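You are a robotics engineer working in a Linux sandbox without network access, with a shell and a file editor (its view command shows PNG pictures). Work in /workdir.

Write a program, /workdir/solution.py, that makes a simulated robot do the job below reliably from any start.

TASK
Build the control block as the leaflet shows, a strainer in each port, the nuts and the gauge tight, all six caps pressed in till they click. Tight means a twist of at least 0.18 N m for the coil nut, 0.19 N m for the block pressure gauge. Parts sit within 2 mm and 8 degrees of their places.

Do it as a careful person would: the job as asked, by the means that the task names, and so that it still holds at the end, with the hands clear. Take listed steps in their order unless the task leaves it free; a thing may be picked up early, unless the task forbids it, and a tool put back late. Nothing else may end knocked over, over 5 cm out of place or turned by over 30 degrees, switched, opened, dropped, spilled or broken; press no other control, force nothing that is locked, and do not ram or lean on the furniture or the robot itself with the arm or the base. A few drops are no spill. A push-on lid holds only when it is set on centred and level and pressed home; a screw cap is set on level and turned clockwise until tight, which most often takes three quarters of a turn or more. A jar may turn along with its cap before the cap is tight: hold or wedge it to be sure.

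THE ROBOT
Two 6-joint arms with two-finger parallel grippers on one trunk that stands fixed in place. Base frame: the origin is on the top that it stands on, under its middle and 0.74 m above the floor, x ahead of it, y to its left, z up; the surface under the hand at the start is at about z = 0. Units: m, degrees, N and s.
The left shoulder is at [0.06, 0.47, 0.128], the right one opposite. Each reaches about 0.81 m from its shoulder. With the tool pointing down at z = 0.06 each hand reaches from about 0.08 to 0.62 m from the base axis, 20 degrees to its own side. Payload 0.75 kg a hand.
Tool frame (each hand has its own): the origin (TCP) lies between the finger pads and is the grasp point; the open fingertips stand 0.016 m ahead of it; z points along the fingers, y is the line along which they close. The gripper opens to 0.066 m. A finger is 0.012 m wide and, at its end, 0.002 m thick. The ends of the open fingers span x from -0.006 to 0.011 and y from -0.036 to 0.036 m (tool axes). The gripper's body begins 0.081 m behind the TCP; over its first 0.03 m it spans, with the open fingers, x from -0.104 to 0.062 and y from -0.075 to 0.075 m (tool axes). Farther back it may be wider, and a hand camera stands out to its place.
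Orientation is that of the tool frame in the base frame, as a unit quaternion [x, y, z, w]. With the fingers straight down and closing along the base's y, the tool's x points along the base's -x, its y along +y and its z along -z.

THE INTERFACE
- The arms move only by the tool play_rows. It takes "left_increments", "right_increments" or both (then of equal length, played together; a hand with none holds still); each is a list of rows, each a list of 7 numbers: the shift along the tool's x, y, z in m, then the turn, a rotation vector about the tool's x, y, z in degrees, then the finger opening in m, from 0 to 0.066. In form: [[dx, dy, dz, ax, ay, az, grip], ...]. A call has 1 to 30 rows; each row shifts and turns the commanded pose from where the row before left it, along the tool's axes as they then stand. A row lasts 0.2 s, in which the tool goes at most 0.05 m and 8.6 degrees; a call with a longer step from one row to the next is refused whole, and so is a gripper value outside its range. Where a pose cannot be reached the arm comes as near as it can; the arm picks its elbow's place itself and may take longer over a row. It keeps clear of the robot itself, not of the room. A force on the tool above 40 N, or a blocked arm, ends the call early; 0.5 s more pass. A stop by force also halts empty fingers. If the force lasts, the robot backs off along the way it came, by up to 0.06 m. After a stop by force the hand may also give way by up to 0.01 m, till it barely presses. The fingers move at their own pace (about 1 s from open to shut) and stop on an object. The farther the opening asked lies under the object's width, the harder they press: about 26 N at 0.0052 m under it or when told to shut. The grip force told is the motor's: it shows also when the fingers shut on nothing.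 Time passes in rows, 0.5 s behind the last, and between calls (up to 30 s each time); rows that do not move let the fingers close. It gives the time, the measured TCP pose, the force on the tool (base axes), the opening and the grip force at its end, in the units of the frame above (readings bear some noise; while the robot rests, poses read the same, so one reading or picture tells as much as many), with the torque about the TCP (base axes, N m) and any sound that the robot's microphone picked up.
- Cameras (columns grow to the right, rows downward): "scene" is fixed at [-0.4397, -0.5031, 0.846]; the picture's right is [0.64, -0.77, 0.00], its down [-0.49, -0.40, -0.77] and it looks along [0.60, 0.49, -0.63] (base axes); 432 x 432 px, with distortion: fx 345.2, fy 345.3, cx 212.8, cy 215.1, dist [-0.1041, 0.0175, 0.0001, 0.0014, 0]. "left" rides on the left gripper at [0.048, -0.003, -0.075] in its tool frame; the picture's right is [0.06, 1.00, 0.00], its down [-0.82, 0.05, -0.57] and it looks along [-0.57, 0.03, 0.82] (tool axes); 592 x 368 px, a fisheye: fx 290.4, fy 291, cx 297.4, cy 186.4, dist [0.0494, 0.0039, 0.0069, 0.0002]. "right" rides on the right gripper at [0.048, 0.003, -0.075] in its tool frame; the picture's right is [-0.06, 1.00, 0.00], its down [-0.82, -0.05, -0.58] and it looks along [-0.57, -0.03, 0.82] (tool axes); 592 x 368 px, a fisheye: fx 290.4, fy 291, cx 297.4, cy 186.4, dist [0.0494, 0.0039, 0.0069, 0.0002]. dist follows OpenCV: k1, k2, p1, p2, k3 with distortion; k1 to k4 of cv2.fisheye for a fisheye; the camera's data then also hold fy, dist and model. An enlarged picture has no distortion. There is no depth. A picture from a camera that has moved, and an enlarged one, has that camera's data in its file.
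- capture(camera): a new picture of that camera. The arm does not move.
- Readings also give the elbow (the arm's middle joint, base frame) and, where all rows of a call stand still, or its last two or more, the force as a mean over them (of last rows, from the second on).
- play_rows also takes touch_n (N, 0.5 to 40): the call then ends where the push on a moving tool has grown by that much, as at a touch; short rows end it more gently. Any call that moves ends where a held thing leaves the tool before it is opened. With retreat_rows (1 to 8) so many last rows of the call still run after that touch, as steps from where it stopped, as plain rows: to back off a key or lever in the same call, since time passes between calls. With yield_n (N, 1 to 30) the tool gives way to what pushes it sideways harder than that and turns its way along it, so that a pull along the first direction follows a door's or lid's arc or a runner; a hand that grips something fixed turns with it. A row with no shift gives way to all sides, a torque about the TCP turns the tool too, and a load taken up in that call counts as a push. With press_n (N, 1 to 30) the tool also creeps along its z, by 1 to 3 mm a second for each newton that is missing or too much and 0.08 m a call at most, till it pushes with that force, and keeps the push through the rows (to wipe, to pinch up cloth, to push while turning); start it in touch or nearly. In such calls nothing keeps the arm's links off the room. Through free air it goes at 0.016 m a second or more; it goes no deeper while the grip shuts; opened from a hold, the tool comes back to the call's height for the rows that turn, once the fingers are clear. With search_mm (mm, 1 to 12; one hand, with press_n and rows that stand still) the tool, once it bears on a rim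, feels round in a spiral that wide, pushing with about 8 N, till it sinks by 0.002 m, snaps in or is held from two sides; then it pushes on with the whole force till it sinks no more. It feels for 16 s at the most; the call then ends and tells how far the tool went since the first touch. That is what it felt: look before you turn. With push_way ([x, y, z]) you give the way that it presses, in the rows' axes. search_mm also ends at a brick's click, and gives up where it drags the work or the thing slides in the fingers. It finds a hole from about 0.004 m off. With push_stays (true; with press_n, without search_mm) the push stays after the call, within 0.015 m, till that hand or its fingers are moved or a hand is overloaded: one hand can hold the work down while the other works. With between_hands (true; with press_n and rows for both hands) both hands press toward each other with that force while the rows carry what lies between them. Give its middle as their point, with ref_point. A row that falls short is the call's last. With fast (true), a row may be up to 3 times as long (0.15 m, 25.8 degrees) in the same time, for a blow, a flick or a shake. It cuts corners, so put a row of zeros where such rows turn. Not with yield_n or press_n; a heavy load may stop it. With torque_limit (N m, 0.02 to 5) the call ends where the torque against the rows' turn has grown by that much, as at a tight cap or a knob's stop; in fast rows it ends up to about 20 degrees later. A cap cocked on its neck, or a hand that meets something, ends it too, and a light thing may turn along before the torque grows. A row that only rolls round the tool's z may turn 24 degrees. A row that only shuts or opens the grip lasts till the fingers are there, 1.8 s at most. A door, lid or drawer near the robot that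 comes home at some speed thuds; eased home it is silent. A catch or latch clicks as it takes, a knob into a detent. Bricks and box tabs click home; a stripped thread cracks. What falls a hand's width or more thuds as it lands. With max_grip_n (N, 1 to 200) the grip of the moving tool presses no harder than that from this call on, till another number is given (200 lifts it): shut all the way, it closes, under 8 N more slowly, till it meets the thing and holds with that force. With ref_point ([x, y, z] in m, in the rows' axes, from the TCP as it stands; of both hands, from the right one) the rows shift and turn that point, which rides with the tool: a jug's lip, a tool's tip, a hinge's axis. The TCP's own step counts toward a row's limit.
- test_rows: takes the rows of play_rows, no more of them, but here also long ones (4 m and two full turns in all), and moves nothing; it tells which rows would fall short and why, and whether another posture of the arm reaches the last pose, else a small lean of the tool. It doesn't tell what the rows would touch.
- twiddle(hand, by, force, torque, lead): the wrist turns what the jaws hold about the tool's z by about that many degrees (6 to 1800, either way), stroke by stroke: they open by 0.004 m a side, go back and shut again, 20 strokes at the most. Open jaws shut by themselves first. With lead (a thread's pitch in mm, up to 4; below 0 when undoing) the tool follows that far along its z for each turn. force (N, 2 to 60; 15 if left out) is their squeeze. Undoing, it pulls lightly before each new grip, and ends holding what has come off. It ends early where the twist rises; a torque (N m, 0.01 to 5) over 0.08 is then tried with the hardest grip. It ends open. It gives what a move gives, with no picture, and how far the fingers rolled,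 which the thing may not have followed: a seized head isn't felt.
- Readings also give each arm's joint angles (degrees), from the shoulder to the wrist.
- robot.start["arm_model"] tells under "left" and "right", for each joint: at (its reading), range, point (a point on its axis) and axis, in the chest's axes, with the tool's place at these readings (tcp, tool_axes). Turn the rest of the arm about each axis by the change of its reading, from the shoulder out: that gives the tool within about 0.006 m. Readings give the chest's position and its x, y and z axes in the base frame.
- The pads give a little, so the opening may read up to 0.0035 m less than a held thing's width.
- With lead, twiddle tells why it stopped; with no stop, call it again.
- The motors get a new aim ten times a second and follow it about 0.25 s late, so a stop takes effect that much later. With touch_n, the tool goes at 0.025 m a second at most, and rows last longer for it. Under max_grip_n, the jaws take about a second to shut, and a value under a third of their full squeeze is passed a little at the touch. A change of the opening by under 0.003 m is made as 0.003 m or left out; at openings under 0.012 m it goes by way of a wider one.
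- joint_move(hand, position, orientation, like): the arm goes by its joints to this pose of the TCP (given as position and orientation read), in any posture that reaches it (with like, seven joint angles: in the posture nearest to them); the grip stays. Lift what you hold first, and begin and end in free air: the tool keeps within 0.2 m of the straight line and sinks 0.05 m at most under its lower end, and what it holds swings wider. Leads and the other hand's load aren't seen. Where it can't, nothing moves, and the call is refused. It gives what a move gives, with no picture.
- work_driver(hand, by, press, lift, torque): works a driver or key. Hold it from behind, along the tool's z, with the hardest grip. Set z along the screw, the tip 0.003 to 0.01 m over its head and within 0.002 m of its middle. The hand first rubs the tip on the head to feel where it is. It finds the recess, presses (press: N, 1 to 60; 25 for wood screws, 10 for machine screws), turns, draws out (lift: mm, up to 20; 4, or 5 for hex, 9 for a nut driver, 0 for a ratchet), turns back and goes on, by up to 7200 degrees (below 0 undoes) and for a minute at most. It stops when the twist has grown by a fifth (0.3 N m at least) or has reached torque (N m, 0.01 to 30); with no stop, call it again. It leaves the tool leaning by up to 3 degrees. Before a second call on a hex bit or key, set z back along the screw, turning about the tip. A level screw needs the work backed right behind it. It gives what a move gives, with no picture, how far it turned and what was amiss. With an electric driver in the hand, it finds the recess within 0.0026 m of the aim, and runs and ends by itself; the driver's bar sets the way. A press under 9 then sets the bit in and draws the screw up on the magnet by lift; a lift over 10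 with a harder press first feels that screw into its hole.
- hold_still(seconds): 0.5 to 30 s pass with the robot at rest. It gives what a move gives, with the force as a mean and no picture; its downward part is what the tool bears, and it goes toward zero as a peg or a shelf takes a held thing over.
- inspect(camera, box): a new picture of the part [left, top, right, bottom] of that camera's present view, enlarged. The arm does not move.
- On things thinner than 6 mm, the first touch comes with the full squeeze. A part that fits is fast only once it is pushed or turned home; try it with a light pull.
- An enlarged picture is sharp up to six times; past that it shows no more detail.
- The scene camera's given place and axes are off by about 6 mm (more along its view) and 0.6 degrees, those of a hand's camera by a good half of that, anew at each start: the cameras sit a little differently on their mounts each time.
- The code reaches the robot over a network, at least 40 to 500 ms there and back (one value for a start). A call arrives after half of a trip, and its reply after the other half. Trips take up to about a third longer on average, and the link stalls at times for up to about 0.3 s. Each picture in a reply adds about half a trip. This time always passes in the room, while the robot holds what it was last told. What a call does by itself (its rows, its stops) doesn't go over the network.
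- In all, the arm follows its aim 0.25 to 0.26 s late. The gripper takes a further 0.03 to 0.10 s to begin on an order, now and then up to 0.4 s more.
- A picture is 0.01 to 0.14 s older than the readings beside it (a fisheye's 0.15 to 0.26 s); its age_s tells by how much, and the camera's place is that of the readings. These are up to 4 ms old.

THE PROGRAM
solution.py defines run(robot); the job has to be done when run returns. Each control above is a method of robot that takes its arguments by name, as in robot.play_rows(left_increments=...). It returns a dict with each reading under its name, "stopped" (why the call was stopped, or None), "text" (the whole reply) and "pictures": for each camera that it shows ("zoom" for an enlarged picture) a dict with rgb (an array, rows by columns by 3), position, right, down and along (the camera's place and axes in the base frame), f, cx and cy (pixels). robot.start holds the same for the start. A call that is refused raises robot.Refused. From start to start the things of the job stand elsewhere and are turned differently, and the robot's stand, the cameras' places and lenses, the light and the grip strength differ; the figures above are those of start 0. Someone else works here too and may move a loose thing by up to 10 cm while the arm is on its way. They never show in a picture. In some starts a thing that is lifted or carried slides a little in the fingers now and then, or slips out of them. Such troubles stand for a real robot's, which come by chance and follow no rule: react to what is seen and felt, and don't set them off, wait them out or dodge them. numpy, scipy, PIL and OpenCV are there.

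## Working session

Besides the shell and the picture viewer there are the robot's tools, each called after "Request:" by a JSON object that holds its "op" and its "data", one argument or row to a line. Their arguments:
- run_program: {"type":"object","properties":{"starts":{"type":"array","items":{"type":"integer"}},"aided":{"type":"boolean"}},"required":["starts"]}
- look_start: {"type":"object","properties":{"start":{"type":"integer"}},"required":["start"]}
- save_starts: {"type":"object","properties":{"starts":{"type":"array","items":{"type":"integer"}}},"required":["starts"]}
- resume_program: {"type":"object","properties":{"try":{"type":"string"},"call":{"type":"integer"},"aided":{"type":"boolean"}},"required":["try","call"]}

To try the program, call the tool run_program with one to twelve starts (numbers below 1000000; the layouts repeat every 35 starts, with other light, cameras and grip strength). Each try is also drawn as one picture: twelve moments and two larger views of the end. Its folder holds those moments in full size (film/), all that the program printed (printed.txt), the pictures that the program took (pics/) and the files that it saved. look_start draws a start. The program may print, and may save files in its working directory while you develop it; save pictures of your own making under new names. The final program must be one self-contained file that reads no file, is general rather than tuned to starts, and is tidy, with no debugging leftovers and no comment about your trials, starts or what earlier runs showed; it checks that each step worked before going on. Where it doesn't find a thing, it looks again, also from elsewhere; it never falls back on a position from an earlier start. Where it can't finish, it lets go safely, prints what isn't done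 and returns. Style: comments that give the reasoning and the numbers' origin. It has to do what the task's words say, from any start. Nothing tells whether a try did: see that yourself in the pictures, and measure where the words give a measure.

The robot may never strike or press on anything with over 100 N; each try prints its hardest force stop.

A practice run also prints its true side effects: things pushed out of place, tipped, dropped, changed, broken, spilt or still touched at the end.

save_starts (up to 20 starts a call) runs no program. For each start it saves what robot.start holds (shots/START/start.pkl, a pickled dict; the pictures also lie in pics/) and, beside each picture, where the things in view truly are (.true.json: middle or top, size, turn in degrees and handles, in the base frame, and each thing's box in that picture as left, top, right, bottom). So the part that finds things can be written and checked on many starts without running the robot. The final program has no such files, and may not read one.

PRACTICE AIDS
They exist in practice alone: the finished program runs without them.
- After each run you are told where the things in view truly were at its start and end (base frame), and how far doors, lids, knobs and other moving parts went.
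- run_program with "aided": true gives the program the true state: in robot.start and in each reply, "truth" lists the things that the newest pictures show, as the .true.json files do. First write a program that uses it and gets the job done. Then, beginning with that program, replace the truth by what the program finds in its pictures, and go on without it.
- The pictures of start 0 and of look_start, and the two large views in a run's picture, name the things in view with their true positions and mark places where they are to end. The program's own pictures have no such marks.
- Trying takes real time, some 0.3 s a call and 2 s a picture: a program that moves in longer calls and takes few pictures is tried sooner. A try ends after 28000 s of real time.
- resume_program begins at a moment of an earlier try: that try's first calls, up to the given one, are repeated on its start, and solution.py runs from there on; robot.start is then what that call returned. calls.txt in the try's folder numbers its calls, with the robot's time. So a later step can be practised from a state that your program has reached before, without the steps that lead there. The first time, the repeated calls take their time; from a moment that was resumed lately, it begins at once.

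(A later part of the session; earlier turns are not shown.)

```bash
cd /workdir; cat dev/src/80_skills.py; cat dev/hooks.py dev/x_drop.py
```

```text
# ---------------------------------------------------------------- handling parts

def examine(arm):
    """Measures how the part truly lies in the fingers: it shifts when they shut, and may slide later."""
    load, best = arm.load, None
    view = arm.look(apply(arm.tool @ load.T, load.shape.middle), load.shape.span + 0.016)
    seen_from = inv(view.in_tool)
    for x, z, tilt in sorted(itertools.product((0, -4, 4), (0, 4, -4), (0, -12, 12)), key=np.count_nonzero):
        guess = pivoted(PAD, pose((x * MM, 0, z * MM), ry(tilt * DEG))) @ load.T
        fit = load.shape.fit(view, lambda d: seen_from @ pivoted(PAD, nudge(d)) @ guess,
                             (2 * MM, MM, 2 * MM, 0.015, 0.06, 0.02), (24, 14, 8, 4, 3))
        if best is None or fit.score > best.score + 0.03:
            best = fit
        if best.share > 0.65:
            break
    note('exam', best, offset(pose(PAD), view.in_tool @ best.T @ inv(load.T) @ pose(PAD)), 'n%d' % np.count_nonzero((x, z, tilt)), view=view, fit=(load.shape, best.T))  #D
    if best.share < 0.3:
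        raise Setback(f"the {load.shape.name} cannot be made out in the hand")
    load.T = view.in_tool @ best.T


def pick(bench, arm, part, grip, width):
    """Looks at the part from close by, takes it by the grip and lifts it."""
    def grasp():
        tool = part.T @ grip
        return moved(tool, EZ * headroom(tool, width, underside(part.shape, part.T)))

    bench.go(arm, moved(grasp(), EZ * HOVER), opening_for(arm, grasp(), width, bench.solids(part)))
    part = bench.confirm(arm.look(part.middle), part)
    tool, solids = grasp(), bench.solids(part)
    if np.isinf(effort(arm, tool[None], width, solids, (0, 0.015))):
        raise Setback(f"no room for the hand at the {part.shape.name}")
    if not arm.admits(moved(tool, -EZ * MM)):
        arm.berth += 3 * MM
        raise Setback(f"this grip on the {part.shape.name} takes the hand too near the robot")
    arm.grip = min(opening_for(arm, tool, width, solids), OPEN)
    # The fingers are lined up while their ends are still over the part.
    over = apply(part.T, part.shape.corners)[:, 2].max() - apply(tool, PAD)[2] + 0.008
    arm.glide(moved(tool, EZ * (over + 0.007)))
    m0 = arm.settle(moved(tool, EZ * over), MM, 2.5 * MM)
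    n0 = arm.tries  #D
    arm.glide(moved(tool, EZ * 8 * MM))
    m1 = arm.settle(tool, 0.8 * MM, MM, tries=4)
    slack = apply(inv(arm.tool), part.middle) - apply(inv(grip), part.shape.middle)
    part.weight = 0  # whatever happens now, the next look knows better
    arm.set_grip(0)
    note('grasp', m0, n0, m1, arm.tries, 'w%.1f/%.1f' % (arm.width * 1e3, width * 1e3))  #D
    if not -3.6 * MM < arm.width - width < 1.5 * MM:  # the pads give by up to 3.5 mm
        raise Setback(f"the fingers did not shut on the {part.shape.name} as they should")
    bench.loose.remove(part)
    arm.load = Part(part.shape, moved(inv(grip), slack * (1, 0, 1)), part.rest)
    arm.rise(HOVER)
    examine(arm)


def bring(bench, arm, place, height):
    """Carries the part to `height` over the pose `place`, and measures it there once more."""
    planned = arm.load.T
    bench.go(arm, within_reach(arm, moved(place, EZ * height) @ inv(planned)))
    examine(arm)
    slid = offset(inv(planned), inv(arm.load.T))
    if norm(slid[:3]) > 4 * MM or norm(slid[3:]) > 6 * DEG:
        raise Setback(f"the {arm.load.shape.name} has slid in the fingers")


def lower(arm, place, gap, tolerance):
    """Sets the part's foot `gap` over the pose `place`; returns the tool pose that would put it there."""
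    tool = place @ inv(arm.load.T)
    if (arm.tool - tool)[2, 3] > gap + 0.012:
        arm.glide(moved(tool, EZ * (gap + 0.007)))
    m0 = arm.settle(moved(tool, EZ * gap), tolerance, 1.5 * MM, arm.load.T[:3, 3])
    note('lower', m0, arm.tries, '%.1f°' % (norm(offset(arm.tool, tool)[3:]) / DEG))  #D
    return tool


def let_go(bench, arm):
    arm.set_grip(opening_for(arm, arm.tool, arm.width + MM, bench.solids()))
    arm.load = None


def set_down(bench, arm, place, rest):
    """Rests the part on the table, to be taken anew."""
    shape = arm.load.shape
    bring(bench, arm, place, HOVER)
    bench.update(arm.look(place[:3, 3]))
    if min(solid.distance(apply(place, shape.middle)) for solid in bench.solids()) < shape.span + 0.005:
        raise Setback("something lies where the part was to be set down")
    arm.hop(moved(lower(arm, place, 3 * MM, 1.5 * MM), -EZ * 2 * MM), free=False)
    rested = arm.tool @ arm.load.T
    note('rested', offset(place, rested))  #D
    let_go(bench, arm)
    bench.loose.append(Part(shape, moved(place, (rested - place)[:3, 3] * (1, 1, 0)), rest))
    arm.rise(HOVER)


def height_in_seat(bench, view, seat, heights):
    """How far over its home the part is seen on the seat's axis, trying from each of `heights`; or None."""
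    shape, eye = seat.shape, apply(inv(seat.home), view.camera[:3, 3])
    higher = [other for other in bench.fitted if other is not seat.part and other.T[2, 3] > seat.home[2, 3]]
    view.hidden = view.fingers | view.cover([lump for other in higher for lump in other.lumps()], view.camera)
    seen_from, best = inv(view.camera) @ seat.home, None
    for height in heights:
        def outline(from_part):
            columns = shape.outline(from_part)
            X = columns[0] + EZ * height
            if seat.on_stem:
                hidden = behind_cylinder(eye, X + unit(eye - X) * MM, (0, 0), 0.0068, -1, seat.mouth)
            else:
                way = (seat.mouth - MM - X[:, 2:]) / (eye[2] - X[:, 2:])
                hidden = (way[:, 0] > 0) & (norm((X + way * (eye - X))[:, :2], axis=1) > 0.0066)
            return [column[~hidden] for column in columns]

        fit = Fit(view, outline, lambda x: seen_from @ pose(x[:3] + EZ * height, rz(x[3])),
                  (0.7 * MM, 0.7 * MM, 2 * MM, 0.08), (20, 12, 7, 4, 3), slack=1.5)
        if best is None or fit.score > best.score + 0.03:
            best = fit
    found = view.camera @ best.T
    note('seat', best, offset(seat.home, found), view=view, fit=(shape, best.T))  #D
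    return found if best.share > 0.45 and best.count >= 8 else None


def peck(arm, mouth, depth):
    """Lets the part down in short steps; returns whether it gets `depth` below the pose `mouth`.

    The arm is soft sideways, so a chamfer leads the part in from about a millimetre off.
    """
    tool = lower(arm, mouth, 2.5 * MM, 0.6 * MM)
    seen = []  #D
    for level in (0.5 * MM, 3.5 * MM, 6.5 * MM):
        arm.hop(moved(tool, -EZ * level), free=False)
        sunk = (mouth - arm.tool @ arm.load.T)[2, 3]
        seen.append((arm.tool @ arm.load.T - mouth)[:3, 3])  #D
        if sunk > depth:
            break
    note('peck', *seen)  #D
    return sunk > depth


# Where to try for a hole (mm): at its reckoned middle, then on two rings round it.
TRIES = np.array([(0, 0, 0)] * 2 + [rz(a * DEG)[:, 0] * 1.1 for a in (0, 180, 60, 240, 120, 300)]
                 + [rz(a * DEG)[:, 0] * 2.1 for a in (30, 210, 90, 270, 150, 330)]) * MM


def insert(bench, arm, seat, place):
    """Puts the part into its hole or over its stem, as far as the fingers can take it, and lets go."""
    def above():
        return (arm.tool @ arm.load.T - seat.home)[2, 3] - seat.handed

    mouth = moved(place, EZ * seat.mouth)
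    bring(bench, arm, mouth, 0.02)
    arm.sounds.clear()
    if not any(peck(arm, moved(mouth, shift), min(4 * MM, 0.6 * (seat.mouth - seat.handed))) for shift in TRIES):
        raise Setback(f"the {seat.shape.name} does not go into its place")
    arm.glide(moved(arm.tool, -EZ * (above() + MM)), 0.006)
    note('down', (arm.tool @ arm.load.T - seat.home)[:3, 3], '%.1f' % (above() * 1e3))  #D
    if seat.snaps or above() > 2.5 * MM:  # the pads hold some 25 N along the fingers
        arm.push((10, 16, 22) if seat.snaps else (5, 10), arm.load.T[:3, 3])
    let_go(bench, arm)
    arm.rise(max(0.035, STEM_TOP + 0.012 - apply(arm.tool, PAD)[2]) if seat.on_stem else 0.035)
    seat.clicked = arm.snapped()  # a cap that the grip held askew snaps only once it is let go
    return arm.look(seat.home[:3, 3] + EZ * seat.shape.middle[2], seat.shape.span + 0.02)


def upright_arm(bench, point, width, solids):
    """The arm that best points straight down at `point`, whichever way its fingers stand; and that pose."""
    tools = pose(point + PAD, downward(np.arange(12) * 30 * DEG))
    costs = [effort(arm, tools, width, solids, (0, 0.004)) + 0.3 * (arm not in bench.out) for arm in bench.arms]
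    k, n = np.unravel_index(np.argmin(costs), np.shape(costs))
    if np.isinf(costs[k][n]):
        raise Setback("neither arm can point straight down there")
    return bench.arms[k], tools[n]


def push_home(bench, seat):
    """Presses a cap with the shut fingers' ends, which cannot slide as a grip does."""
    top = seat.part.T[:3, 3] + EZ * (seat.shape.height + 8 * MM)
    arm, tool = upright_arm(bench, top, 0, bench.solids(seat.part))
    bench.go(arm, within_reach(arm, moved(tool, EZ * 0.02)), 0)
    arm.sounds.clear()
    arm.glide(moved(tool, EZ * 7 * MM))
    arm.settle(tool, MM, 1.5 * MM)
    arm.hop(moved(tool, -EZ * 6 * MM), free=False)
    note('touch', apply(arm.tool, PAD) - seat.home[:3, 3])  #D
    try:
        arm.push((16, 22, 27, 30), EZ * 0.016)  # push fits take up to 25 N; the robot stops at 40 N
        arm.rise(0.03)
    finally:
        seat.clicked, seat.pushes = arm.snapped(), seat.pushes + 1


STROKE = 165 * DEG  # the last joint turns 175 degrees either way


def tighten(bench, seat):
    """Screws a nut or the gauge home, stroke by stroke, by the last joint alone."""
    _, width, point, _ = seat.shape.holds[0]
    arm, tool = upright_arm(bench, apply(seat.home, point + EZ * 3 * MM), width, bench.solids(seat.part))
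    opening = width + 0.009

    def astray():
        """A grip that slips rolls sideways off the part."""
        return norm((arm.tool - tool)[:2, 3]) > 3 * MM

    def take_hold(roll):
        """Grips anew at this angle of the last joint; returns the twist that its own friction shows."""
        if astray():
            arm.rise(0.02)
            arm.hop(arm.tool_at(np.r_[arm.joints_for(moved(tool, EZ * 0.016))[:5], arm.q[5]]))
        arm.roll(roll - 6 * DEG - arm.q[5])
        m0 = arm.settle(arm.tool_at(np.r_[arm.joints_for(tool)[:5], arm.q[5]]), 0.7 * MM, 1.2 * MM)
        arm.roll(6 * DEG)
        idle = arm.twist
        arm.set_grip(0)
        note('hold', m0, arm.tries, 'idle%.2f w%.1f' % (idle, arm.width * 1e3))  #D
        if abs(arm.width - width) > 4 * MM:
            raise Setback(f"the fingers did not shut on the {seat.shape.name} as they should")
        return idle

    def stroke():
        """Turns through the joint's whole range; returns whether the part resisted on the way."""
        take_hold(-STROKE)
        # The stop on torque comes about 0.3 s late; the big gauge, on which no grip slips, is turned slower.
        step, stopped = (11 if seat.shape is NUT else 5.5) * DEG, None
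        while not (stopped or astray()) and arm.q[5] < STROKE - 8 * DEG:
            stopped = arm.roll(min(STROKE - arm.q[5], 29.9 * step), step, torque_limit=0.08)
        note('stroke', '%.0f° %.2f' % (arm.q[5] / DEG, arm.twist), apply(arm.tool, PAD) - apply(tool, PAD), stopped and 'stopped')  #D
        arm.set_grip(opening)
        return stopped or astray()

    def nip():
        """Turns on in steps of 2 degrees; returns the twist that two readings showed, in units of tight."""
        idle, twists = take_hold(-60 * DEG), [0, 0]
        while len(twists) < 22 and sorted(twists)[-2] < 1.5 and not astray():
            arm.roll(2 * DEG)
            twists.append((arm.twist - idle) / seat.twist)
        note('nip', [round(float(t * seat.twist), 2) for t in twists[2:]], apply(arm.tool, PAD) - apply(tool, PAD), arm.sounds)  #D
        arm.set_grip(opening)
        return sorted(twists)[-2]

    bench.go(arm, within_reach(arm, moved(tool, EZ * 0.025)), opening)
    arm.glide(moved(tool, EZ * 4 * MM))
    # The joint's friction blurs the twist by about a quarter of what is asked for, so the aim is half
    # as much again. A weak grip slips before that; then three nips beyond the mark will do.
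    nips = 0
    for _ in range(16):
        if nips or stroke():
            twist = nip()
            nips = nips + 1 if twist > 0.7 else 0
            if twist > 1.5 or nips >= 3 and twist > 1.1:
                return arm.rise(0.03)
    raise Setback(f"the {seat.shape.name} turns without getting tight")
# ---- development hooks
import pickle, time, os, sys, traceback, re, io
STATE=dict(calls=0,time=0,reply={},looks=0,ck=0)
LOG=open('log.txt','a',buffering=1)
class Proxy:
    def __init__(s,robot): s._r=robot; s.start=robot.start; s.Refused=robot.Refused
    def __getattr__(s,name):
        f=getattr(s._r,name)
        def call(**k):
            try: r=f(**k)
            except s.Refused as e: note('REFUSED',name,str(e)[:100]); raise
            STATE['calls']+=1; STATE['time']=r.get('time_s',STATE['time']); STATE['reply']=r
            if name in ('play_rows','joint_move'):
                STATE['moved']=r; t=said()
                if ('stopped' in t or 'heard' in t or 'short' in t) and not ('press_n' in k or 'torque_limit' in k): note('!!',t)
            return r
        return call
def said():
    keep=[l for l in STATE['moved']['text'].split('\n') if not l.startswith(('left_','right_','chest','time_s','left joints','right joints','truth'))]
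    t='|'.join(keep)
    for a,b in (('; the commanded pose is now the measured one',''),('tool went since the first touch','went'),('it sank and bears again, or is held from two sides','sank'),('the torque grew by the amount asked','torque'),(' hand)',')')): t=t.replace(a,b)
    return t[:220]
def _fmt(a):
    if isinstance(a,Fit): return '%d/%.2f'%(a.count,a.share)
    if isinstance(a,np.ndarray) and a.ndim==1: return '['+' '.join('%.1f'%(x*1e3 if i<3 else x/DEG) for i,x in enumerate(a))+']'
    if isinstance(a,list) and not a: return ''
    return str(a)
def note(tag,*a,view=None,fit=None):
    if view is not None:
        with open('fits.pkl','ab') as f: pickle.dump((view.index,tag,fit[0].name,fit[1]),f)
    LOG.write('%s%4.0f %s%s %s\n'%('\n'*tag.count('\n'),STATE['time'],tag.strip(),'' if view is None else '#%d'%view.index,' '.join(_fmt(x) for x in a)))
def record(*a):
    with open('rec.pkl','ab') as f: pickle.dump(a,f)
_print=print
def print(*a):
    note('PRINT',*a); STATE['prints']=STATE.get('prints',0)+1
    if STATE['prints']<=4: _print('%.0f'%STATE['time'],str(*a)[:110])
_look=Arm.look
def _look2(self,*a,**k):
    v=_look(self,*a,**k); pic=STATE['reply']['pictures']['zoom']; v.index=STATE['looks']; STATE['looks']+=1
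    ok,jpg=cv2.imencode('.jpg',pic['rgb'],[cv2.IMWRITE_JPEG_QUALITY,95,cv2.IMWRITE_JPEG_SAMPLING_FACTOR,cv2.IMWRITE_JPEG_SAMPLING_FACTOR_444])
    rec=dict(pic={k:x for k,x in pic.items() if k!='rgb'},jpg=jpg,hand=self.hand,q=self.q.copy(),reading=self.reading,width=self.width,offsets=self.offsets.copy(),mount=self.mount.copy(),base=self.base.copy(),mount_doubt=self.mount_doubt,time=STATE['time'],by=sys._getframe(1).f_code.co_name,truth=STATE['reply'].get('truth'),load=self.load and (self.load.shape.name,self.load.T))
    with open('looks.pkl','ab') as f: pickle.dump(rec,f)
    return v
Arm.look=_look2
class _P(pickle.Pickler):
    def persistent_id(s,o):
        if isinstance(o,Shape): return 'S'+o.name
        if isinstance(o,Proxy): return 'R'
        if isinstance(o,type) and o.__name__ in ('Job','Bench','Arm','Calibration','Solid','Part','Seat','View'): return 'C'+o.__name__
        if isinstance(o,np.ndarray) and o.shape==(592,592,3): return 'N'
class _U(pickle.Unpickler):
    def persistent_load(s,p): return {'S':lambda:[x for x in SHAPES if x.name==p[1:]][0],'R':lambda:s.robot,'C':lambda:globals()[p[1:]],'N':lambda:None}[p[0]]()
def checkpoint(job):
    import gzip
    os.makedirs('ck',exist_ok=True)
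    with gzip.open('ck/%d.pkl'%STATE['ck'],'wb',1) as f: _P(f,2).dump(job)
    LOG.write('     ck%d t=%.1f calls=%d\n'%(STATE['ck'],STATE['time'],STATE['calls'])); STATE['ck']+=1
def restore(path,robot):
    import gzip
    u=_U(gzip.open(path)); u.robot=robot; return u.load()
def run(robot):
    t0=time.time(); c0=time.process_time(); robot=Proxy(robot); job=restore(RESUME,robot) if RESUME else Job(robot)
    try:
        try: globals().get('experiment',Job.work)(job)
        except Setback as e: print(f'giving up: {e}')
        checkpoint(job); job.leave()
    except Exception: note('CRASH',traceback.format_exc()); _print(traceback.format_exc()[-500:])
    _print('done',[sum(s.done for s in S) for S in job.seats.values()],'setbacks',STATE.get('prints',0),'sim %.0f real %.0f cpu %.0f'%(STATE['time'],time.time()-t0,time.process_time()-c0))
DROP=dict(rng=None,n={},limit=1)
_follow=Arm.follow
def _follow2(self,waypoints):
    if DROP['rng'] is None: DROP['rng']=np.random.default_rng(int(abs(self.offsets[3])*1e7))
    rng=DROP['rng']; name=self.load and self.load.shape.name; goal=self.tool_at(waypoints[-1])[:3,3]
    if name and name!='gauge' and goal[2]>.07 and DROP['n'].get(name,0)<2 and rng.random()<.6:
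        DROP['n'][name]=DROP['n'].get(name,0)+1
        path=[self.q,*waypoints]; aims=self.steps([self.lagged(b,np.clip((b-a)/DEG,-1,1)) for a,b in zip(path,path[1:])])
        ok=[i for i,a in enumerate(aims) if norm((a[:3,3]-aims[-1][:3,3])[:2])<.16]
        k=rng.choice(ok); self.play(aims[:k+1]); self.set_grip(min(OPEN,self.width+.014)); self.play([self.aim]*3)
        note('\nDROP',name,self.tool[:3,3]); self.grip=0
        raise Setback('dropped on purpose')
    return _follow(self,waypoints)
Arm.follow=_follow2
def experiment(job):
    job.PATIENCE=5; job.bench.survey(job.bench.calibrate()); job.lay_out(); all_seats=job.seats
    for shape,seats in all_seats.items():
        try:
            job.work()
            break
        except Setback as e:
            shape=next(sh for sh,S in all_seats.items() if not all(s.done for s in S)); print(f'SKIP {shape.name}: {e}')
            for arm in job.bench.arms:
                if arm.load: arm.set_grip(OPEN); arm.load=None
            for n,s in enumerate(all_seats[shape]):
                if not s.done:
                    s.done=True
                    for later in {SPACER:(COIL,NUT,TERMINAL_CAP),COIL:(NUT,TERMINAL_CAP)}.get(shape,()): all_seats[later][n].done=True
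```

```bash
cd /workdir; cat dev/o.py; for s in 10; do grep -v "REFUSED\|out of reach" runs/026_start$s/log.txt | awk '/PICK nut/{f=1} f' | cut -c1-190 | head -150; done
```

```text
# offline helpers
import sys; sys.path.insert(0,'/workdir/dev')
from lib import *; import lib, pickle, time, json, glob
np.set_printoptions(precision=2,suppress=True,linewidth=200)
class Stub:
    base=np.eye(4); tool_at=Arm.tool_at
def records(run):
    out=[]
    with open(f'/workdir/runs/{run}/looks.pkl','rb') as f:
        while True:
            try: out.append(pickle.load(f))
            except Exception: return out
def view_of(r,cal=None):
    a=Stub(); a.__dict__.update({k:r[k] for k in ('hand','q','reading','width','offsets','mount','mount_doubt','base') if k in r})
    if cal: a.offsets,a.mount,a.base=(*cal['arms'][a.hand],np.eye(4))[:3]; a.mount_doubt=.0015
    pic=dict(r['pic'],rgb=cv2.imdecode(r['jpg'],1)); v=View(pic,a); v.raw=pic['rgb']; v.rec=r; return v
def load(run):
    cal=pickle.load(open(f'/workdir/runs/{run}/cal.pkl','rb')); return cal,[view_of(r,cal) for r in records(run)]
def mosaic(ims,cols=4,size=370,name='/workdir/tmp/a.png',labels=None):
    out=[]
    for i,im in enumerate(ims):
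        im=cv2.resize(np.ascontiguousarray(im[...,::-1]).astype(np.uint8),(size,size),interpolation=cv2.INTER_AREA if im.shape[0]>size else cv2.INTER_CUBIC); cv2.putText(im,str(labels[i] if labels else i),(5,18),0,.55,(255,0,255),2); out.append(im)
    while len(out)%cols: out.append(out[0]*0)
    cv2.imwrite(name,np.vstack([np.hstack(out[i:i+cols]) for i in range(0,len(out),cols)]))
def draw(im,uv,c=(255,0,255),k=1):
    for u in np.atleast_2d(uv):
        if np.abs(u).max()<5000: cv2.circle(im,tuple(int(round(x*16)) for x in ((u+.5)*k-.5)),16,c,-1,cv2.LINE_AA,4)
def rect(v,O,u,w,half,size=400,step=5,grid=True):
    t=(np.arange(size)+.5-size/2)/size*2*half*MM; P=np.array(O)+t[None,:,None]*u-t[:,None,None]*w
    Y=apply(inv(v.camera),P.reshape(-1,3)); Y[:,2]=np.maximum(Y[:,2],1e-3); uv=v.pixels(Y).reshape(size,size,2).astype(np.float32)
    im=cv2.remap(v.raw,uv,None,cv2.INTER_CUBIC); g=im.copy()
    for k in range(-int(half/step),int(half/step)+1):
        p=int(round(size/2+k*step*size/2/half-.5)); c=(255,0,255) if k==0 else (255,255,255) if k%2==0 else (0,0,0)
        cv2.line(g,(p,0),(p,size),c,1); cv2.line(g,(0,p),(size,p),c,1)
    return cv2.addWeighted(im,.7,g,.3,0) if grid else im
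def overlay(v,outline,T,pad=1.25,size=400,crop=True):
    X,uv,n,ch,sg=visible_outline(v,outline,T)
    if len(uv)==0 or not crop: c=np.array([296,296.]); h=296
    else: c=(uv.min(0)+uv.max(0))/2; h=(uv.max(0)-uv.min(0)).max()/2*pad
    k=size/2/h; M=np.array([[k,0,size/2-k*c[0]],[0,k,size/2-k*c[1]]]); im=cv2.warpAffine(v.raw,M,(size,size),flags=cv2.INTER_CUBIC)
    im=(255*(im/255.)**.8).astype(np.uint8)
    for u in uv: draw(im,M@np.r_[u,1])
    return im
NAMES={'coil spacer':SPACER,'valve coil':COIL,'port strainer':STRAINER,'coil nut':NUT,'terminal cap':TERMINAL_CAP,'block port cap':PORT_CAP}
def truth_of(V):
    T={}
    for v in V:
        for t in v.rec['truth'] or []: T[t['name'],tuple(t['centre'])]=t
    return list(T.values())
def _shape(n): return [s for s in SHAPES if s.name==n][0]
import copyreg
for c in (Turned,Coil): copyreg.pickle(c,lambda s:(_shape,(s.name,)))
def plot(series,w=300,h=220,title='',lim=None):
    im=np.full((h,w,3),255,np.uint8); A=np.concatenate([np.c_[x,y] for x,y,*_ in series]); lo,hi=(A.min(0),A.max(0)) if lim is None else map(np.array,lim)
    P=lambda x,y:np.c_[8+(np.array(x)-lo[0])/(hi[0]-lo[0]+1e-9)*(w-16),h-8-(np.array(y)-lo[1])/(hi[1]-lo[1]+1e-9)*(h-30)].astype(np.int32)
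    cv2.polylines(im,[P([lo[0],hi[0]],[0,0]),P([0,0],[lo[1],hi[1]])],False,(200,200,200),1)
    for x,y,c,line in series:
        p=P(x,y)
        if line: cv2.polylines(im,[p],False,c,1)
        for u in p: cv2.circle(im,tuple(map(int,u)),2,c,-1)
    cv2.putText(im,'%s x%.1f..%.1f y%.2f..%.2f'%(title,lo[0],hi[0],lo[1],hi[1]),(2,12),0,.4,(0,0,0),1); return im
def sheet(ims,cols): cv2.imwrite('/workdir/tmp/a.png',np.vstack([np.hstack(ims[i:i+cols]) for i in range(0,len(ims),cols)]))
import gzip
class _U(pickle.Unpickler):
    def persistent_load(s,p): return {'S':lambda:_shape(p[1:]),'R':lambda:None,'C':lambda:getattr(lib,p[1:]),'N':lambda:None}[p[0]]()
def ck(run,t):
    import re
    L=[(int(a),float(b),int(c)) for a,b,c in re.findall(r'ck(\d+) t=([\d.]+) calls=(\d+)',open(f'/workdir/runs/{run}/log.txt').read())]
    n=[l for l in L if l[1]<=t][-1]; job=_U(gzip.open(f'/workdir/runs/{run}/ck/{n[0]}.pkl')).load(); job.at=n; return job
def recs(run):
    out=[]
    with open(f'/workdir/runs/{run}/rec.pkl','rb') as f:
        while True:
            try: out.append(pickle.load(f))
            except Exception: return out
Stub.load=None; Stub.tool=Arm.tool
1258 PICK nut 0 left [386.4 309.8] rest0 lean0
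1262 confirm#149 118/0.87 [0.7 0.2 0.9 0.0 -0.0 -0.0] new
1268 grasp [-0.6 0.4 -0.6] 1 [-0.6 0.1 -0.5] 1 w25.3/26.4
1270 exam#150 62/0.72 [-0.8 -0.5 0.6 0.3 -0.2 0.0] n0

1270 TO seat [351.0 66.3] lean0
1273 exam#151 65/0.76 [0.2 0.1 0.4 0.2 0.3 -0.0] n0
1276 lower [-0.5 0.2 0.0] 1 0.3°
1278 peck [-0.0 -0.6 -1.7] [0.7 0.3 -0.4] [0.6 -0.8 -3.8]
1280 down [0.7 -0.8 5.1] 0.1
1283 seat#152 83/0.61 [0.6 0.0 6.3 -0.0 -0.0 -0.0]
     ck42 t=1282.8 calls=766

1283 FINISH nut
1296 hold [-0.4 0.1 -0.7] 1 idle0.09 w25.8
1305 stroke 164° 0.11 [-0.6 -0.1 -3.3] None
1313 hold [-0.3 0.6 -0.9] 1 idle0.10 w25.6
1320 stroke 164° 0.12 [-0.4 -0.4 -2.2] None
1330 hold [0.3 -0.3 -0.3] 2 idle0.11 w25.5
1336 stroke 164° 0.10 [-1.1 0.1 -2.0] None
1344 hold [-0.0 -0.2 -0.4] 1 idle0.07 w25.6
1351 stroke 164° 0.11 [-0.1 -0.3 -0.8] None
1362 hold [0.3 0.3 -0.9] 3 idle0.06 w25.8
1368 stroke 164° 0.09 [-0.6 -0.3 -0.7] None
1377 hold [0.2 -0.2 0.2] 1 idle0.11 w25.5
1383 stroke 164° 0.12 [-0.8 -0.2 -2.7] None
1393 hold [-0.0 0.3 -0.4] 2 idle0.11 w25.5
1398 stroke 9° 0.02 [0.4 -1.4 -2.6] stopped
1406 hold [0.7 -0.1 0.4] 2 idle0.07 w25.5
1407 nip [0.38, 0.46] [-1.0 -0.9 -2.8] 
1412 seat#153 101/0.74 [-0.5 0.2 1.0 0.0 0.0 -0.0]
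1414 seat#154 158/0.75 [0.3 0.3 -0.8 -0.0 -0.0 0.0]
     ck43 t=1413.7 calls=841

1414 PICK nut 1 left [159.8 334.4] rest0 lean10
1418 confirm#155 121/0.90 [0.3 0.4 1.7 0.0 -0.0 -0.0] new
1423 grasp [-0.7 -0.4 0.3] 1 [-0.2 0.5 -0.0] 1 w26.0/26.4
1426 exam#156 62/0.70 [-1.1 0.5 -0.3 0.4 -0.5 0.1] n0

1426 TO seat [351.0 1.3] lean10
1432 !! heard: thud
1433 !! heard: thud, thud, thud, thud

1433 DROP nut [266.4 133.1 182.5]
1433 PRINT nut: dropped on purpose
1434 !! heard: thud, thud, thud
     ck44 t=1435.4 calls=856
1515 study nut [585.8 595.3 5.6]
1550 study nut [155.9 597.6 5.6]

1680 PICK nut 2 left [408.7 52.1] rest0 lean20
1686 confirm#208 115/0.91 [-0.4 -0.4 0.4 0.0 -0.0 -0.0] new
1692 grasp [-0.5 0.3 -0.9] 1 [-0.5 0.1 -0.7] 1 w25.3/26.4
1694 exam#209 75/0.87 [-0.5 -0.5 -1.0 0.0 -0.2 0.0] n0

1694 TO seat [351.0 -63.7] lean20
1698 !! heard: thud

1699 DROP nut [407.5 43.1 227.5]
1699 PRINT nut: dropped on purpose
     ck45 t=1701.0 calls=984

1875 PICK nut 2 right [441.5 -56.6] rest0 lean10
1881 confirm#251 129/0.94 [-0.1 1.2 0.1 -0.0 -0.0 -0.0] new
1888 grasp [0.5 0.4 0.2] 2 [-0.5 0.1 -0.1] 1 w25.5/26.4
1890 exam#252 65/0.75 [-0.3 -0.2 -1.1 -0.1 -0.5 0.0] n0

1890 TO seat [351.0 -63.7] lean10
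1894 exam#253 72/0.83 [-0.1 0.4 0.1 0.3 0.1 -0.1] n0
1898 lower [-0.1 0.0 0.9] 2 0.3°
1900 peck [0.3 -0.8 0.1] [-0.4 -0.5 -2.6]
1901 down [-0.2 -0.4 4.3] -0.7
1904 seat#254 42/0.31 [0.2 -1.2 -2.8 -0.0 -0.0 -0.0]
1904 PRINT nut: it is not seen in its place
     ck46 t=1904.3 calls=1095
1907 seat#255 92/0.67 [-0.5 -0.6 -5.9 -0.0 0.0 0.0]
     ck47 t=1907.3 calls=1097
2083 PRINT nut: none is to be seen
     ck48 t=2083.3 calls=1182
2211 study nut [425.0 596.4 5.6]
2239 study nut [563.2 626.0 5.6]
2259 study nut [563.1 670.8 5.6]
2274 study nut [501.2 625.7 5.6]
2332 PRINT nut: none is to be seen
     ck49 t=2332.3 calls=1304
2513 PRINT nut: none is to be seen
2513 PRINT SKIP nut: none is to be seen
     ck50 t=2512.9 calls=1393

2677 PICK terminal cap 2 left [245.4 -56.6] rest1 lean45
2690 confirm#432 88/0.90 [0.5 -1.0 -0.6 -0.0 -0.0 0.1] new
2697 grasp [0.3 -0.2 1.0] 1 [0.0 0.1 -0.3] 2 w17.5/19.0
2699 exam#433 43/0.96 [-0.4 0.4 -0.3 -0.0 0.0 -0.0] n0

2699 TO rest0 [190.0 0.0] lean45

2704 DROP terminal cap [233.0 -50.4 74.2]
2704 PRINT terminal cap: dropped on purpose
     ck51 t=2706.2 calls=1491

2898 PICK terminal cap 0 right [547.3 -330.2] rest1 lean30
2903 confirm#477 95/0.87 [-0.2 -0.3 -0.7 0.0 -0.0 -0.2] new
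2910 grasp [-0.1 0.2 0.1] 2 [-0.1 0.1 0.2] 1 w22.8/24.0
2912 exam#478 46/0.98 [0.6 0.4 -0.9 -0.1 0.0 -0.0] n0

2912 TO rest1 [198.5 11.5] lean10
2921 exam#479 46/0.98 [-0.1 -0.3 -0.1 -0.1 0.0 -0.0] n0
2924 lower [-0.5 0.8 0.3] 1 0.2°
2925 rested [-0.4 0.2 -0.5 -0.0 -0.1 -0.0]
     ck52 t=2929.0 calls=1604

3093 PICK terminal cap 2 right [224.1 -46.2] rest0 lean0
3098 PRINT terminal cap: the terminal cap is not as it was seen before
     ck53 t=3097.7 calls=1688

3294 PICK terminal cap 2 left [197.9 28.5] rest1 lean40
3310 confirm#564 110/0.91 [0.1 -0.4 -0.7 0.0 0.0 -0.2] new
3316 grasp [-0.5 -0.2 1.0] 1 [-0.2 0.3 -0.2] 1 w17.4/19.0
3318 exam#565 72/0.88 [0.8 -0.0 -1.2 0.1 0.1 -0.2] n0

3318 TO rest0 [190.0 100.0] lean50
3331 exam#566 78/0.95 [-0.3 0.2 0.8 -0.1 -0.2 0.1] n0
3334 lower [0.4 -0.2 -0.2] 1 0.3°
3335 rested [-1.3 0.4 -0.4 0.0 0.5 -0.1]
     ck54 t=3338.0 calls=1799

3534 PICK terminal cap 0 left [190.2 99.6] rest0 lean20
3542 confirm#610 93/0.98 [-0.3 -1.0 -1.4 0.0 -0.0 0.0] new
3547 grasp [-0.6 0.1 -0.5] 1 [0.2 0.1 0.4] 1 w17.5/19.0
3550 exam#611 49/0.92 [0.5 0.8 -0.5 -0.1 0.3 -0.0] n0

3550 TO seat [319.8 66.6] lean20
3558 exam#612 51/0.89 [-0.2 -1.5 -0.1 0.0 -0.1 0.0] n0
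3563 lower [-0.1 -0.0 -0.3] 3 0.2°
3566 peck [0.0 0.9 -0.4] [-0.8 -0.3 -3.9] [-0.2 -0.4 -6.5]
3566 down [0.1 -0.3 -0.5] -0.5
3568 push 10 [0.2 0.2 -0.3] [-0.1, 0.0, 0.1, 0.2, -0.0, -0.1] [3.4, -6.3, 14.8] 
3570 push 16 [-0.0 0.3 -0.4] [-0.1, -0.0, 0.1, 0.2, -0.1, -0.2] [4.1, -5.7, 19.7] 
3572 !! heard: snap
3572 push 22 [-0.1 -0.1 -1.2] [-0.1, 0.1, 0.1, 0.2, -0.2, -0.1] [3.2, -5.5, 24.2] ['heard: snap']
3577 seat#613 86/0.92 [0.1 -0.6 -1.4 -0.0 -0.0 0.0]
     ck55 t=3577.2 calls=1921

3577 FINISH terminal cap
     ck56 t=3577.2 calls=1921

3789 PICK terminal cap 2 right [225.2 -44.7] rest2 lean50
3798 confirm#658 123/0.98 [-0.2 -0.3 -0.8 -0.0 -0.0 -0.0] new
3810 grasp [0.6 -0.4 -0.1] 1 [0.3 -0.7 -1.3] 4 w17.5/19.0
3812 exam#659 79/0.88 [-0.7 0.3 -0.3 -0.0 0.4 0.1] n0
```

```bash
cd /workdir; for s in 3 8 9 10 11 12 13 14 15 16; do echo "== $s"; grep -v "REFUSED\|out of reach" runs/026_start$s/log.txt | awk '/PICK/{p=$3" "$4" "$5} /SKIP|not seen|without getting/{print $1, p, "::", $3,$4,$5,$6,$7,$8,$9,$10}' | cut -c1-100 | awk '{k=$2$3$4$5$6$7$8; if(k!=l) print; l=k}' | head -9; done
```

```text
== 3
2218 coil 2 left :: SKIP coil: no grip gets a coil to
2890 nut 2 left :: nut: the nut turns without getting tight 
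3181 nut 2 left :: SKIP nut: the nut turns without getting tight
3408 terminal cap 1 :: terminal cap: it is not seen in its
3545 terminal cap 1 :: SKIP terminal cap: no grip gets a terminal
== 8
390 strainer 0 left :: SKIP strainer: the strainer is not as it
1082 spacer 2 right :: SKIP spacer: no grip gets a spacer to
1999 nut 1 left :: nut: the nut turns without getting tight 
2918 nut 1 left :: SKIP nut: the nut turns without getting tight
3264 terminal cap 1 :: SKIP terminal cap: no grip gets a terminal
== 9
301 strainer 1 right :: SKIP strainer: no grip gets a strainer to
459 port cap 0 :: SKIP port cap: no grip gets a port
1257 coil 2 left :: SKIP coil: no grip gets a coil to
1952 terminal cap 2 :: terminal cap: it is not seen in its
2198 terminal cap 2 :: SKIP terminal cap: it is not seen in
== 10
858 spacer 2 left :: SKIP spacer: no grip gets a spacer to
1904 nut 2 right :: nut: it is not seen in its place
2513 nut 2 right :: SKIP nut: none is to be seen 
4284 terminal cap 2 :: terminal cap: it is not seen in its
5250 terminal cap 2 :: SKIP terminal cap: none is to be seen
== 11
852 gauge 0 right :: gauge: it is not seen at home 
1934 spacer 1 left :: SKIP spacer: none is to be seen 
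2143 coil 2 left :: SKIP coil: no grip gets a coil to
2582 nut 2 left :: nut: the nut turns without getting tight 
3115 nut 2 left :: SKIP nut: the nut turns without getting tight
3239 terminal cap 1 :: terminal cap: it is not seen in its
3878 terminal cap 0 :: terminal cap: it is not seen in its
3935 terminal cap 0 :: SKIP terminal cap: it is not seen in
== 12
366 strainer 2 right :: SKIP strainer: no grip gets a strainer to
== 13
278 strainer 0 left :: SKIP strainer: no grip gets a strainer to
513 port cap 2 :: SKIP port cap: the fingers did not shut
1445 coil 1 left :: coil: it is not seen in its place
1564 coil 0 left :: SKIP coil: no grip gets a coil to
2042 terminal cap 2 :: terminal cap: it is not seen in its
2159 terminal cap 2 :: SKIP terminal cap: it is not seen in
== 14
1587 coil 1 left :: SKIP coil: no grip gets a coil to
2018 nut 2 left :: SKIP nut: no grip gets a nut to
2426 terminal cap 2 :: terminal cap: it is not seen in its
2739 terminal cap 2 :: SKIP terminal cap: it is not seen in
== 15
3269 strainer 0 left :: SKIP strainer: none is to be seen 
4477 spacer 2 right :: SKIP spacer: no grip gets a spacer to
4551 coil 0 left :: coil: it is not seen at home 
4556 coil 0 left :: SKIP coil: it is not seen at home
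== 16
3313 nut 1 left :: SKIP nut: none is to be seen 
```

```bash
cd /workdir; for s in 3 8 9 10 11 12 13 14 15 16; do echo "== $s"; grep " nip " runs/026_start$s/log.txt | cut -c1-150 | head -7; done
```

```text
== 3
 880 nip [0.2, 0.24, 0.26, 0.27, 0.31, 0.31] [0.5 -0.5 -3.7] 
2421 nip [0.37, 0.33] [-0.2 0.8 -2.5] 
== 8
 686 nip [0.3, 0.32] [1.1 -0.7 -2.8] 
1598 nip [0.18, 0.15, 0.14, 0.15, 0.2, 0.27, 0.3, 0.3] [-0.7 0.8 0.1] 
== 9
 650 nip [0.2, 0.24, 0.35, 0.32] [-0.1 -0.6 -1.7] 
1552 nip [0.31, 0.26, 0.2, 0.2, 0.19, 0.11, 0.11, 0.17, 0.24, 0.27] [-2.7 0.0 -1.3] 
1731 nip [0.12, 0.14, 0.2, 0.28, 0.31] [0.4 -0.7 -1.6] 
== 10
 672 nip [0.25, 0.33, 0.36] [-0.3 -0.5 -1.5] 
1407 nip [0.38, 0.46] [-1.0 -0.9 -2.8] 
== 11
 845 nip [0.4, 0.39] [0.6 -0.0 -3.5] 
 871 nip [0.38, 0.48] [1.1 -0.7 -2.5] 
 900 nip [0.33, 0.35] [0.5 -0.2 -2.3] 
== 12
 807 nip [0.32, 0.34] [0.8 -0.1 -3.0] 
1987 nip [0.35, 0.43] [-0.7 0.8 -1.2] 
2223 nip [0.22, 0.28, 0.38] [-0.9 0.8 -2.2] 
2400 nip [0.1, 0.17, 0.22, 0.29, 0.38] [-0.9 0.9 -1.3] 
== 13
 681 nip [0.27, 0.39, 0.35] [1.5 -0.6 -1.7] 
1768 nip [0.32, 0.32] [-0.2 0.6 -1.2] 
== 14
 796 nip [0.32, 0.4] [0.9 -1.6 -3.2] 
1769 nip [0.2, 0.27, 0.24, 0.22, 0.19, 0.17, 0.13, 0.1, 0.11, 0.17, 0.23, 0.3] [1.2 0.5 -4.0] 
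== 15
3574 nip [0.24, 0.29, 0.32] [-0.1 -0.8 -0.9] 
== 16
 600 nip [0.2, 0.22, 0.24, 0.26, 0.27, 0.32, 0.32] [-0.2 -0.9 -3.5] 
1503 nip [0.09, 0.11, 0.15, 0.18, 0.23, 0.1, 0.24, 0.27, 0.29] [-1.6 1.0 -4.4] 
1960 nip [0.07, 0.09, 0.09, 0.06, 0.03, 0.04, 0.05, 0.07, 0.05, 0.03, 0.03, 0.02, 0.07, 0.05, 0.05, 0.06, 0.02, 0.06, 0.06, 0.03] [-0.0 0.4 0.5] 
2034 nip [0.32, 0.24, 0.32] [-2.2 1.0 0.7] 
```

```bash
cd /workdir; grep -v "REFUSED\|out of reach" runs/026_start11/log.txt | awk '$1>=740 && $1<=910' | cut -c1-150; echo; grep -v "REFUSED\|out of reach" runs/026_start11/log.txt | grep -n "PICK\|TO seat\|SKIP" | awk '$1!=""' | tail -32 | cut -c1-100
```

```text
 749 stroke 164° 0.16 [0.1 -0.2 -2.6] None
 759 hold [0.1 -0.3 1.1] 2 idle0.14 w47.6
 773 stroke 165° 0.16 [0.2 -0.1 -2.3] None
 783 hold [-0.4 -0.1 -0.1] 2 idle0.12 w47.6
 798 stroke 164° 0.15 [0.1 -0.5 -1.2] None
 807 hold [0.0 -0.7 -0.4] 1 idle0.14 w47.8
 822 stroke 164° 0.17 [0.0 -0.0 -2.8] None
 831 hold [-0.1 -0.3 -0.1] 1 idle0.14 w47.3
 838 stroke -46° -0.07 [0.1 2.0 -1.7] stopped
 844 hold [-0.6 0.1 -0.4] 1 idle0.12 w47.8
 845 nip [0.4, 0.39] [0.6 -0.0 -3.5] 
 852 seat#99 186/0.78 [0.1 0.5 4.7 0.0 -0.0 -0.0]
 852 PRINT gauge: it is not seen at home
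 852 FINISH gauge
 861 hold [-0.2 0.3 -0.1] 1 idle0.13 w47.8
 863 stroke -162° -0.03 [-1.4 -1.0 -3.2] stopped
 869 hold [-0.1 0.5 -0.1] 1 idle0.12 w47.3
 871 nip [0.38, 0.48] [1.1 -0.7 -2.5] 
 878 seat#100 181/0.76 [0.8 2.5 2.7 -0.0 -0.0 0.0]
 878 PRINT gauge: it is not seen at home
 878 FINISH gauge
 889 hold [-0.0 0.0 -0.6] 2 idle0.12 w47.8
 891 stroke -164° -0.07 [-0.0 0.2 -2.2] stopped
 899 hold [-0.1 0.7 0.3] 2 idle0.14 w47.3
 900 nip [0.33, 0.35] [0.5 -0.2 -2.3] 
 907 seat#101 183/0.77 [0.1 0.3 1.4 0.0 -0.0 -0.0]
 907 PICK spacer 2 left [372.9 451.4] rest0 lean0

357:1981 TO seat [344.8 160.4] lean0
365:1997 PICK coil 2 left [407.7 84.8] rest0 lean10
370:2015 TO seat [343.1 30.4] lean10
378:2031 PICK coil 0 left [312.2 354.6] rest4 lean40
389:2063 PICK coil 0 left [150.3 160.2] rest2 lean45
400:2098 PICK coil 2 left [90.5 120.5] rest0 lean0
405:2118 TO seat [343.1 30.4] lean0
428:2143 PRINT SKIP coil: no grip gets a coil to its place
431:2143 PICK nut 0 left [274.3 394.4] rest0 lean0
438:2178 PICK nut 1 left [287.6 252.5] rest0 lean10
443:2198 TO seat [344.0 95.4] lean10
451:2215 PICK nut 0 left [240.8 126.8] rest0 lean20
456:2230 TO seat [344.8 160.4] lean20
462:2241 PICK nut 0 left [236.0 114.6] rest0 lean10
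467:2258 TO seat [344.8 160.4] lean11
474:2268 PICK nut 2 left [95.7 108.9] rest0 lean0
479:2281 TO seat [343.1 30.4] lean0
593:3115 PRINT SKIP nut: the nut turns without getting tight
596:3115 PICK terminal cap 0 left [224.4 -230.3] rest1 lean50
607:3145 PICK terminal cap 0 right [85.0 -146.4] rest1 lean40
618:3188 PICK terminal cap 1 left [129.6 59.9] rest0 lean0
623:3216 TO seat [312.5 95.8] lean0
637:3402 PICK terminal cap 0 right [433.8 -240.3] rest1 lean40
649:3632 PICK terminal cap 1 left [147.8 -79.3] rest0 lean10
654:3654 TO seat [312.5 95.8] lean11
687:3761 TO seat [312.5 95.8] lean11
697:3801 PICK terminal cap 0 right [278.6 94.0] rest-1 lean50
708:3840 PICK terminal cap 0 left [189.9 100.6] rest0 lean0
713:3859 TO seat [313.3 160.8] lean0
728:3901 PICK terminal cap 0 left [304.3 174.0] rest-1 lean10
733:3916 TO seat [313.3 160.8] lean9
743:3935 PRINT SKIP terminal cap: it is not seen in its place
```

```bash
cd /workdir; grep -v "REFUSED\|out of reach" runs/026_start16/log.txt | awk '$1>=1860 && $1<=2040' | cut -c1-150
```

```text
1860 exam#254 73/0.81 [-0.3 0.5 0.3 -0.1 -0.2 0.0] n0
1860 TO seat [344.6 3.8] lean20
1864 exam#255 77/0.86 [-0.3 -0.1 -0.1 0.0 -0.0 0.0] n0
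1870 lower [0.3 -0.6 1.1] 3 0.4°
1871 peck [-0.3 1.0 -1.3] [0.2 0.4 -3.5]
1872 down [0.1 0.4 5.5] 0.5
1875 seat#256 104/0.75 [-0.1 0.4 5.8 -0.0 -0.0 -0.0]
1875 FINISH nut
1891 hold [-0.6 0.1 -1.9] 5 idle0.13 w25.8
1900 stroke 164° 0.10 [-0.6 0.9 1.8] None
1911 hold [-0.5 -0.1 -0.1] 3 idle0.13 w25.1
1918 stroke 164° 0.11 [-0.7 1.2 1.0] None
1925 hold [-0.5 0.5 -0.2] 1 idle0.11 w25.5
1935 stroke 164° 0.13 [-0.5 0.8 -6.5] None
1945 hold [-0.2 0.6 -0.7] 2 idle0.10 w25.5
1960 nip [0.07, 0.09, 0.09, 0.06, 0.03, 0.04, 0.05, 0.07, 0.05, 0.03, 0.03, 0.02, 0.07, 0.05, 0.05, 0.06, 0.02, 0.06, 0.06, 0.03] [-0.0 0.4 0.5] 
1967 hold [-0.0 -0.4 -0.3] 1 idle0.13 w25.8
1975 stroke 165° 0.14 [-0.5 1.1 0.2] None
1985 hold [0.3 -0.2 0.7] 2 idle0.14 w25.8
1992 stroke 164° 0.14 [-0.9 1.4 -0.9] None
2001 hold [0.2 0.2 0.0] 2 idle0.12 w25.5
2008 stroke 164° 0.16 [-1.0 1.1 -0.8] None
2018 hold [0.1 0.3 0.6] 2 idle0.14 w25.5
2024 stroke -15° 0.02 [-0.1 0.4 -0.2] stopped
2031 hold [-0.2 -0.5 0.3] 2 idle0.13 w25.5
2034 nip [0.32, 0.24, 0.32] [-2.2 1.0 0.7] 
2038 seat#257 95/0.69 [-0.9 1.7 1.4 -0.0 0.0 -0.0]
2040 seat#258 165/0.72 [-0.5 0.0 -0.7 0.0 0.0 -6.1]
```

```bash
cd /workdir; for d in runs/023_* runs/026_*; do grep -v "REFUSED\|out of reach" $d/log.txt | awk -v d=$d '/PICK gauge/{f=1} /PICK spacer/{f=0} f&&/seat#/{s=s" | "$3" "$4" "$5" "$6} f&&/stroke/{n++; a=$3} END{print substr(d,6), n, a, s}'; done | cut -c1-170
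```

```text
023_start0 5 -54°  | 219/0.93 [-0.4 -0.2 6.0 | 211/0.89 [-0.4 -0.2 0.7
023_start1 5 -53°  | 213/0.90 [-0.2 0.2 5.7 | 202/0.85 [-0.3 0.0 0.6
023_start2 5 -32°  | 212/0.90 [-0.6 -0.1 6.2 | 211/0.89 [-0.5 0.4 1.0
023_start3 5 -45°  | 222/0.94 [-0.5 -0.6 6.1 | 216/0.91 [-0.6 -0.3 0.9
023_start4 5 -43°  | 189/0.80 [-0.1 -0.0 5.8 | 193/0.81 [-0.4 -0.2 0.8
023_start5 5 -48°  | 221/0.94 [-0.0 -0.1 6.1 | 217/0.92 [-0.2 0.0 1.2
023_start6 5 -37°  | 222/0.94 [-0.6 -0.5 5.9 | 215/0.91 [-0.5 -0.3 0.9
023_start7 5 -53°  | 200/0.85 [0.0 0.1 6.1 | 190/0.81 [-0.2 0.2 0.8
023_start8 5 -47°  | 214/0.91 [-0.3 0.5 6.0 | 213/0.90 [-0.1 0.2 0.6
023_start9 5 -52°  | 214/0.91 [0.0 0.3 6.0 | 199/0.84 [-0.0 0.5 0.8
026_start10 5 -51°  | 214/0.91 [-0.3 0.0 6.0 | 206/0.87 [-0.4 -0.0 1.1
026_start11 7 -164°  | 200/0.85 [0.3 0.5 5.9 | 186/0.78 [0.1 0.5 4.7 | 181/0.76 [0.8 2.5 2.7 | 183/0.77 [0.1 0.3 1.4
026_start12 5 -48°  | 152/0.80 [0.5 0.0 6.1 | 205/0.87 [-0.2 -0.0 0.9
026_start13 5 -48°  | 191/0.81 [-0.1 0.4 6.9 | 197/0.83 [-0.1 0.2 0.7
026_start14 5 -30°  | 203/0.85 [-0.2 0.2 6.0 | 194/0.82 [-0.0 0.3 1.0
026_start15 5 -39°  | 206/0.87 [-0.5 0.2 6.2 | 196/0.83 [-0.4 -0.2 0.9
026_start16 5 -56°  | 213/0.90 [-0.1 0.2 6.8 | 208/0.87 [-0.5 -0.2 1.8
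026_start3 5 -59°  | 220/0.93 [-0.5 -0.2 6.1 | 208/0.87 [-0.4 -0.4 1.5
026_start8 5 -49°  | 212/0.90 [0.0 0.2 6.3 | 208/0.88 [-0.2 0.3 1.0
026_start9 5 -52°  | 211/0.90 [-0.1 -0.0 6.0 | 214/0.91 [-0.2 -0.1 1.0
```

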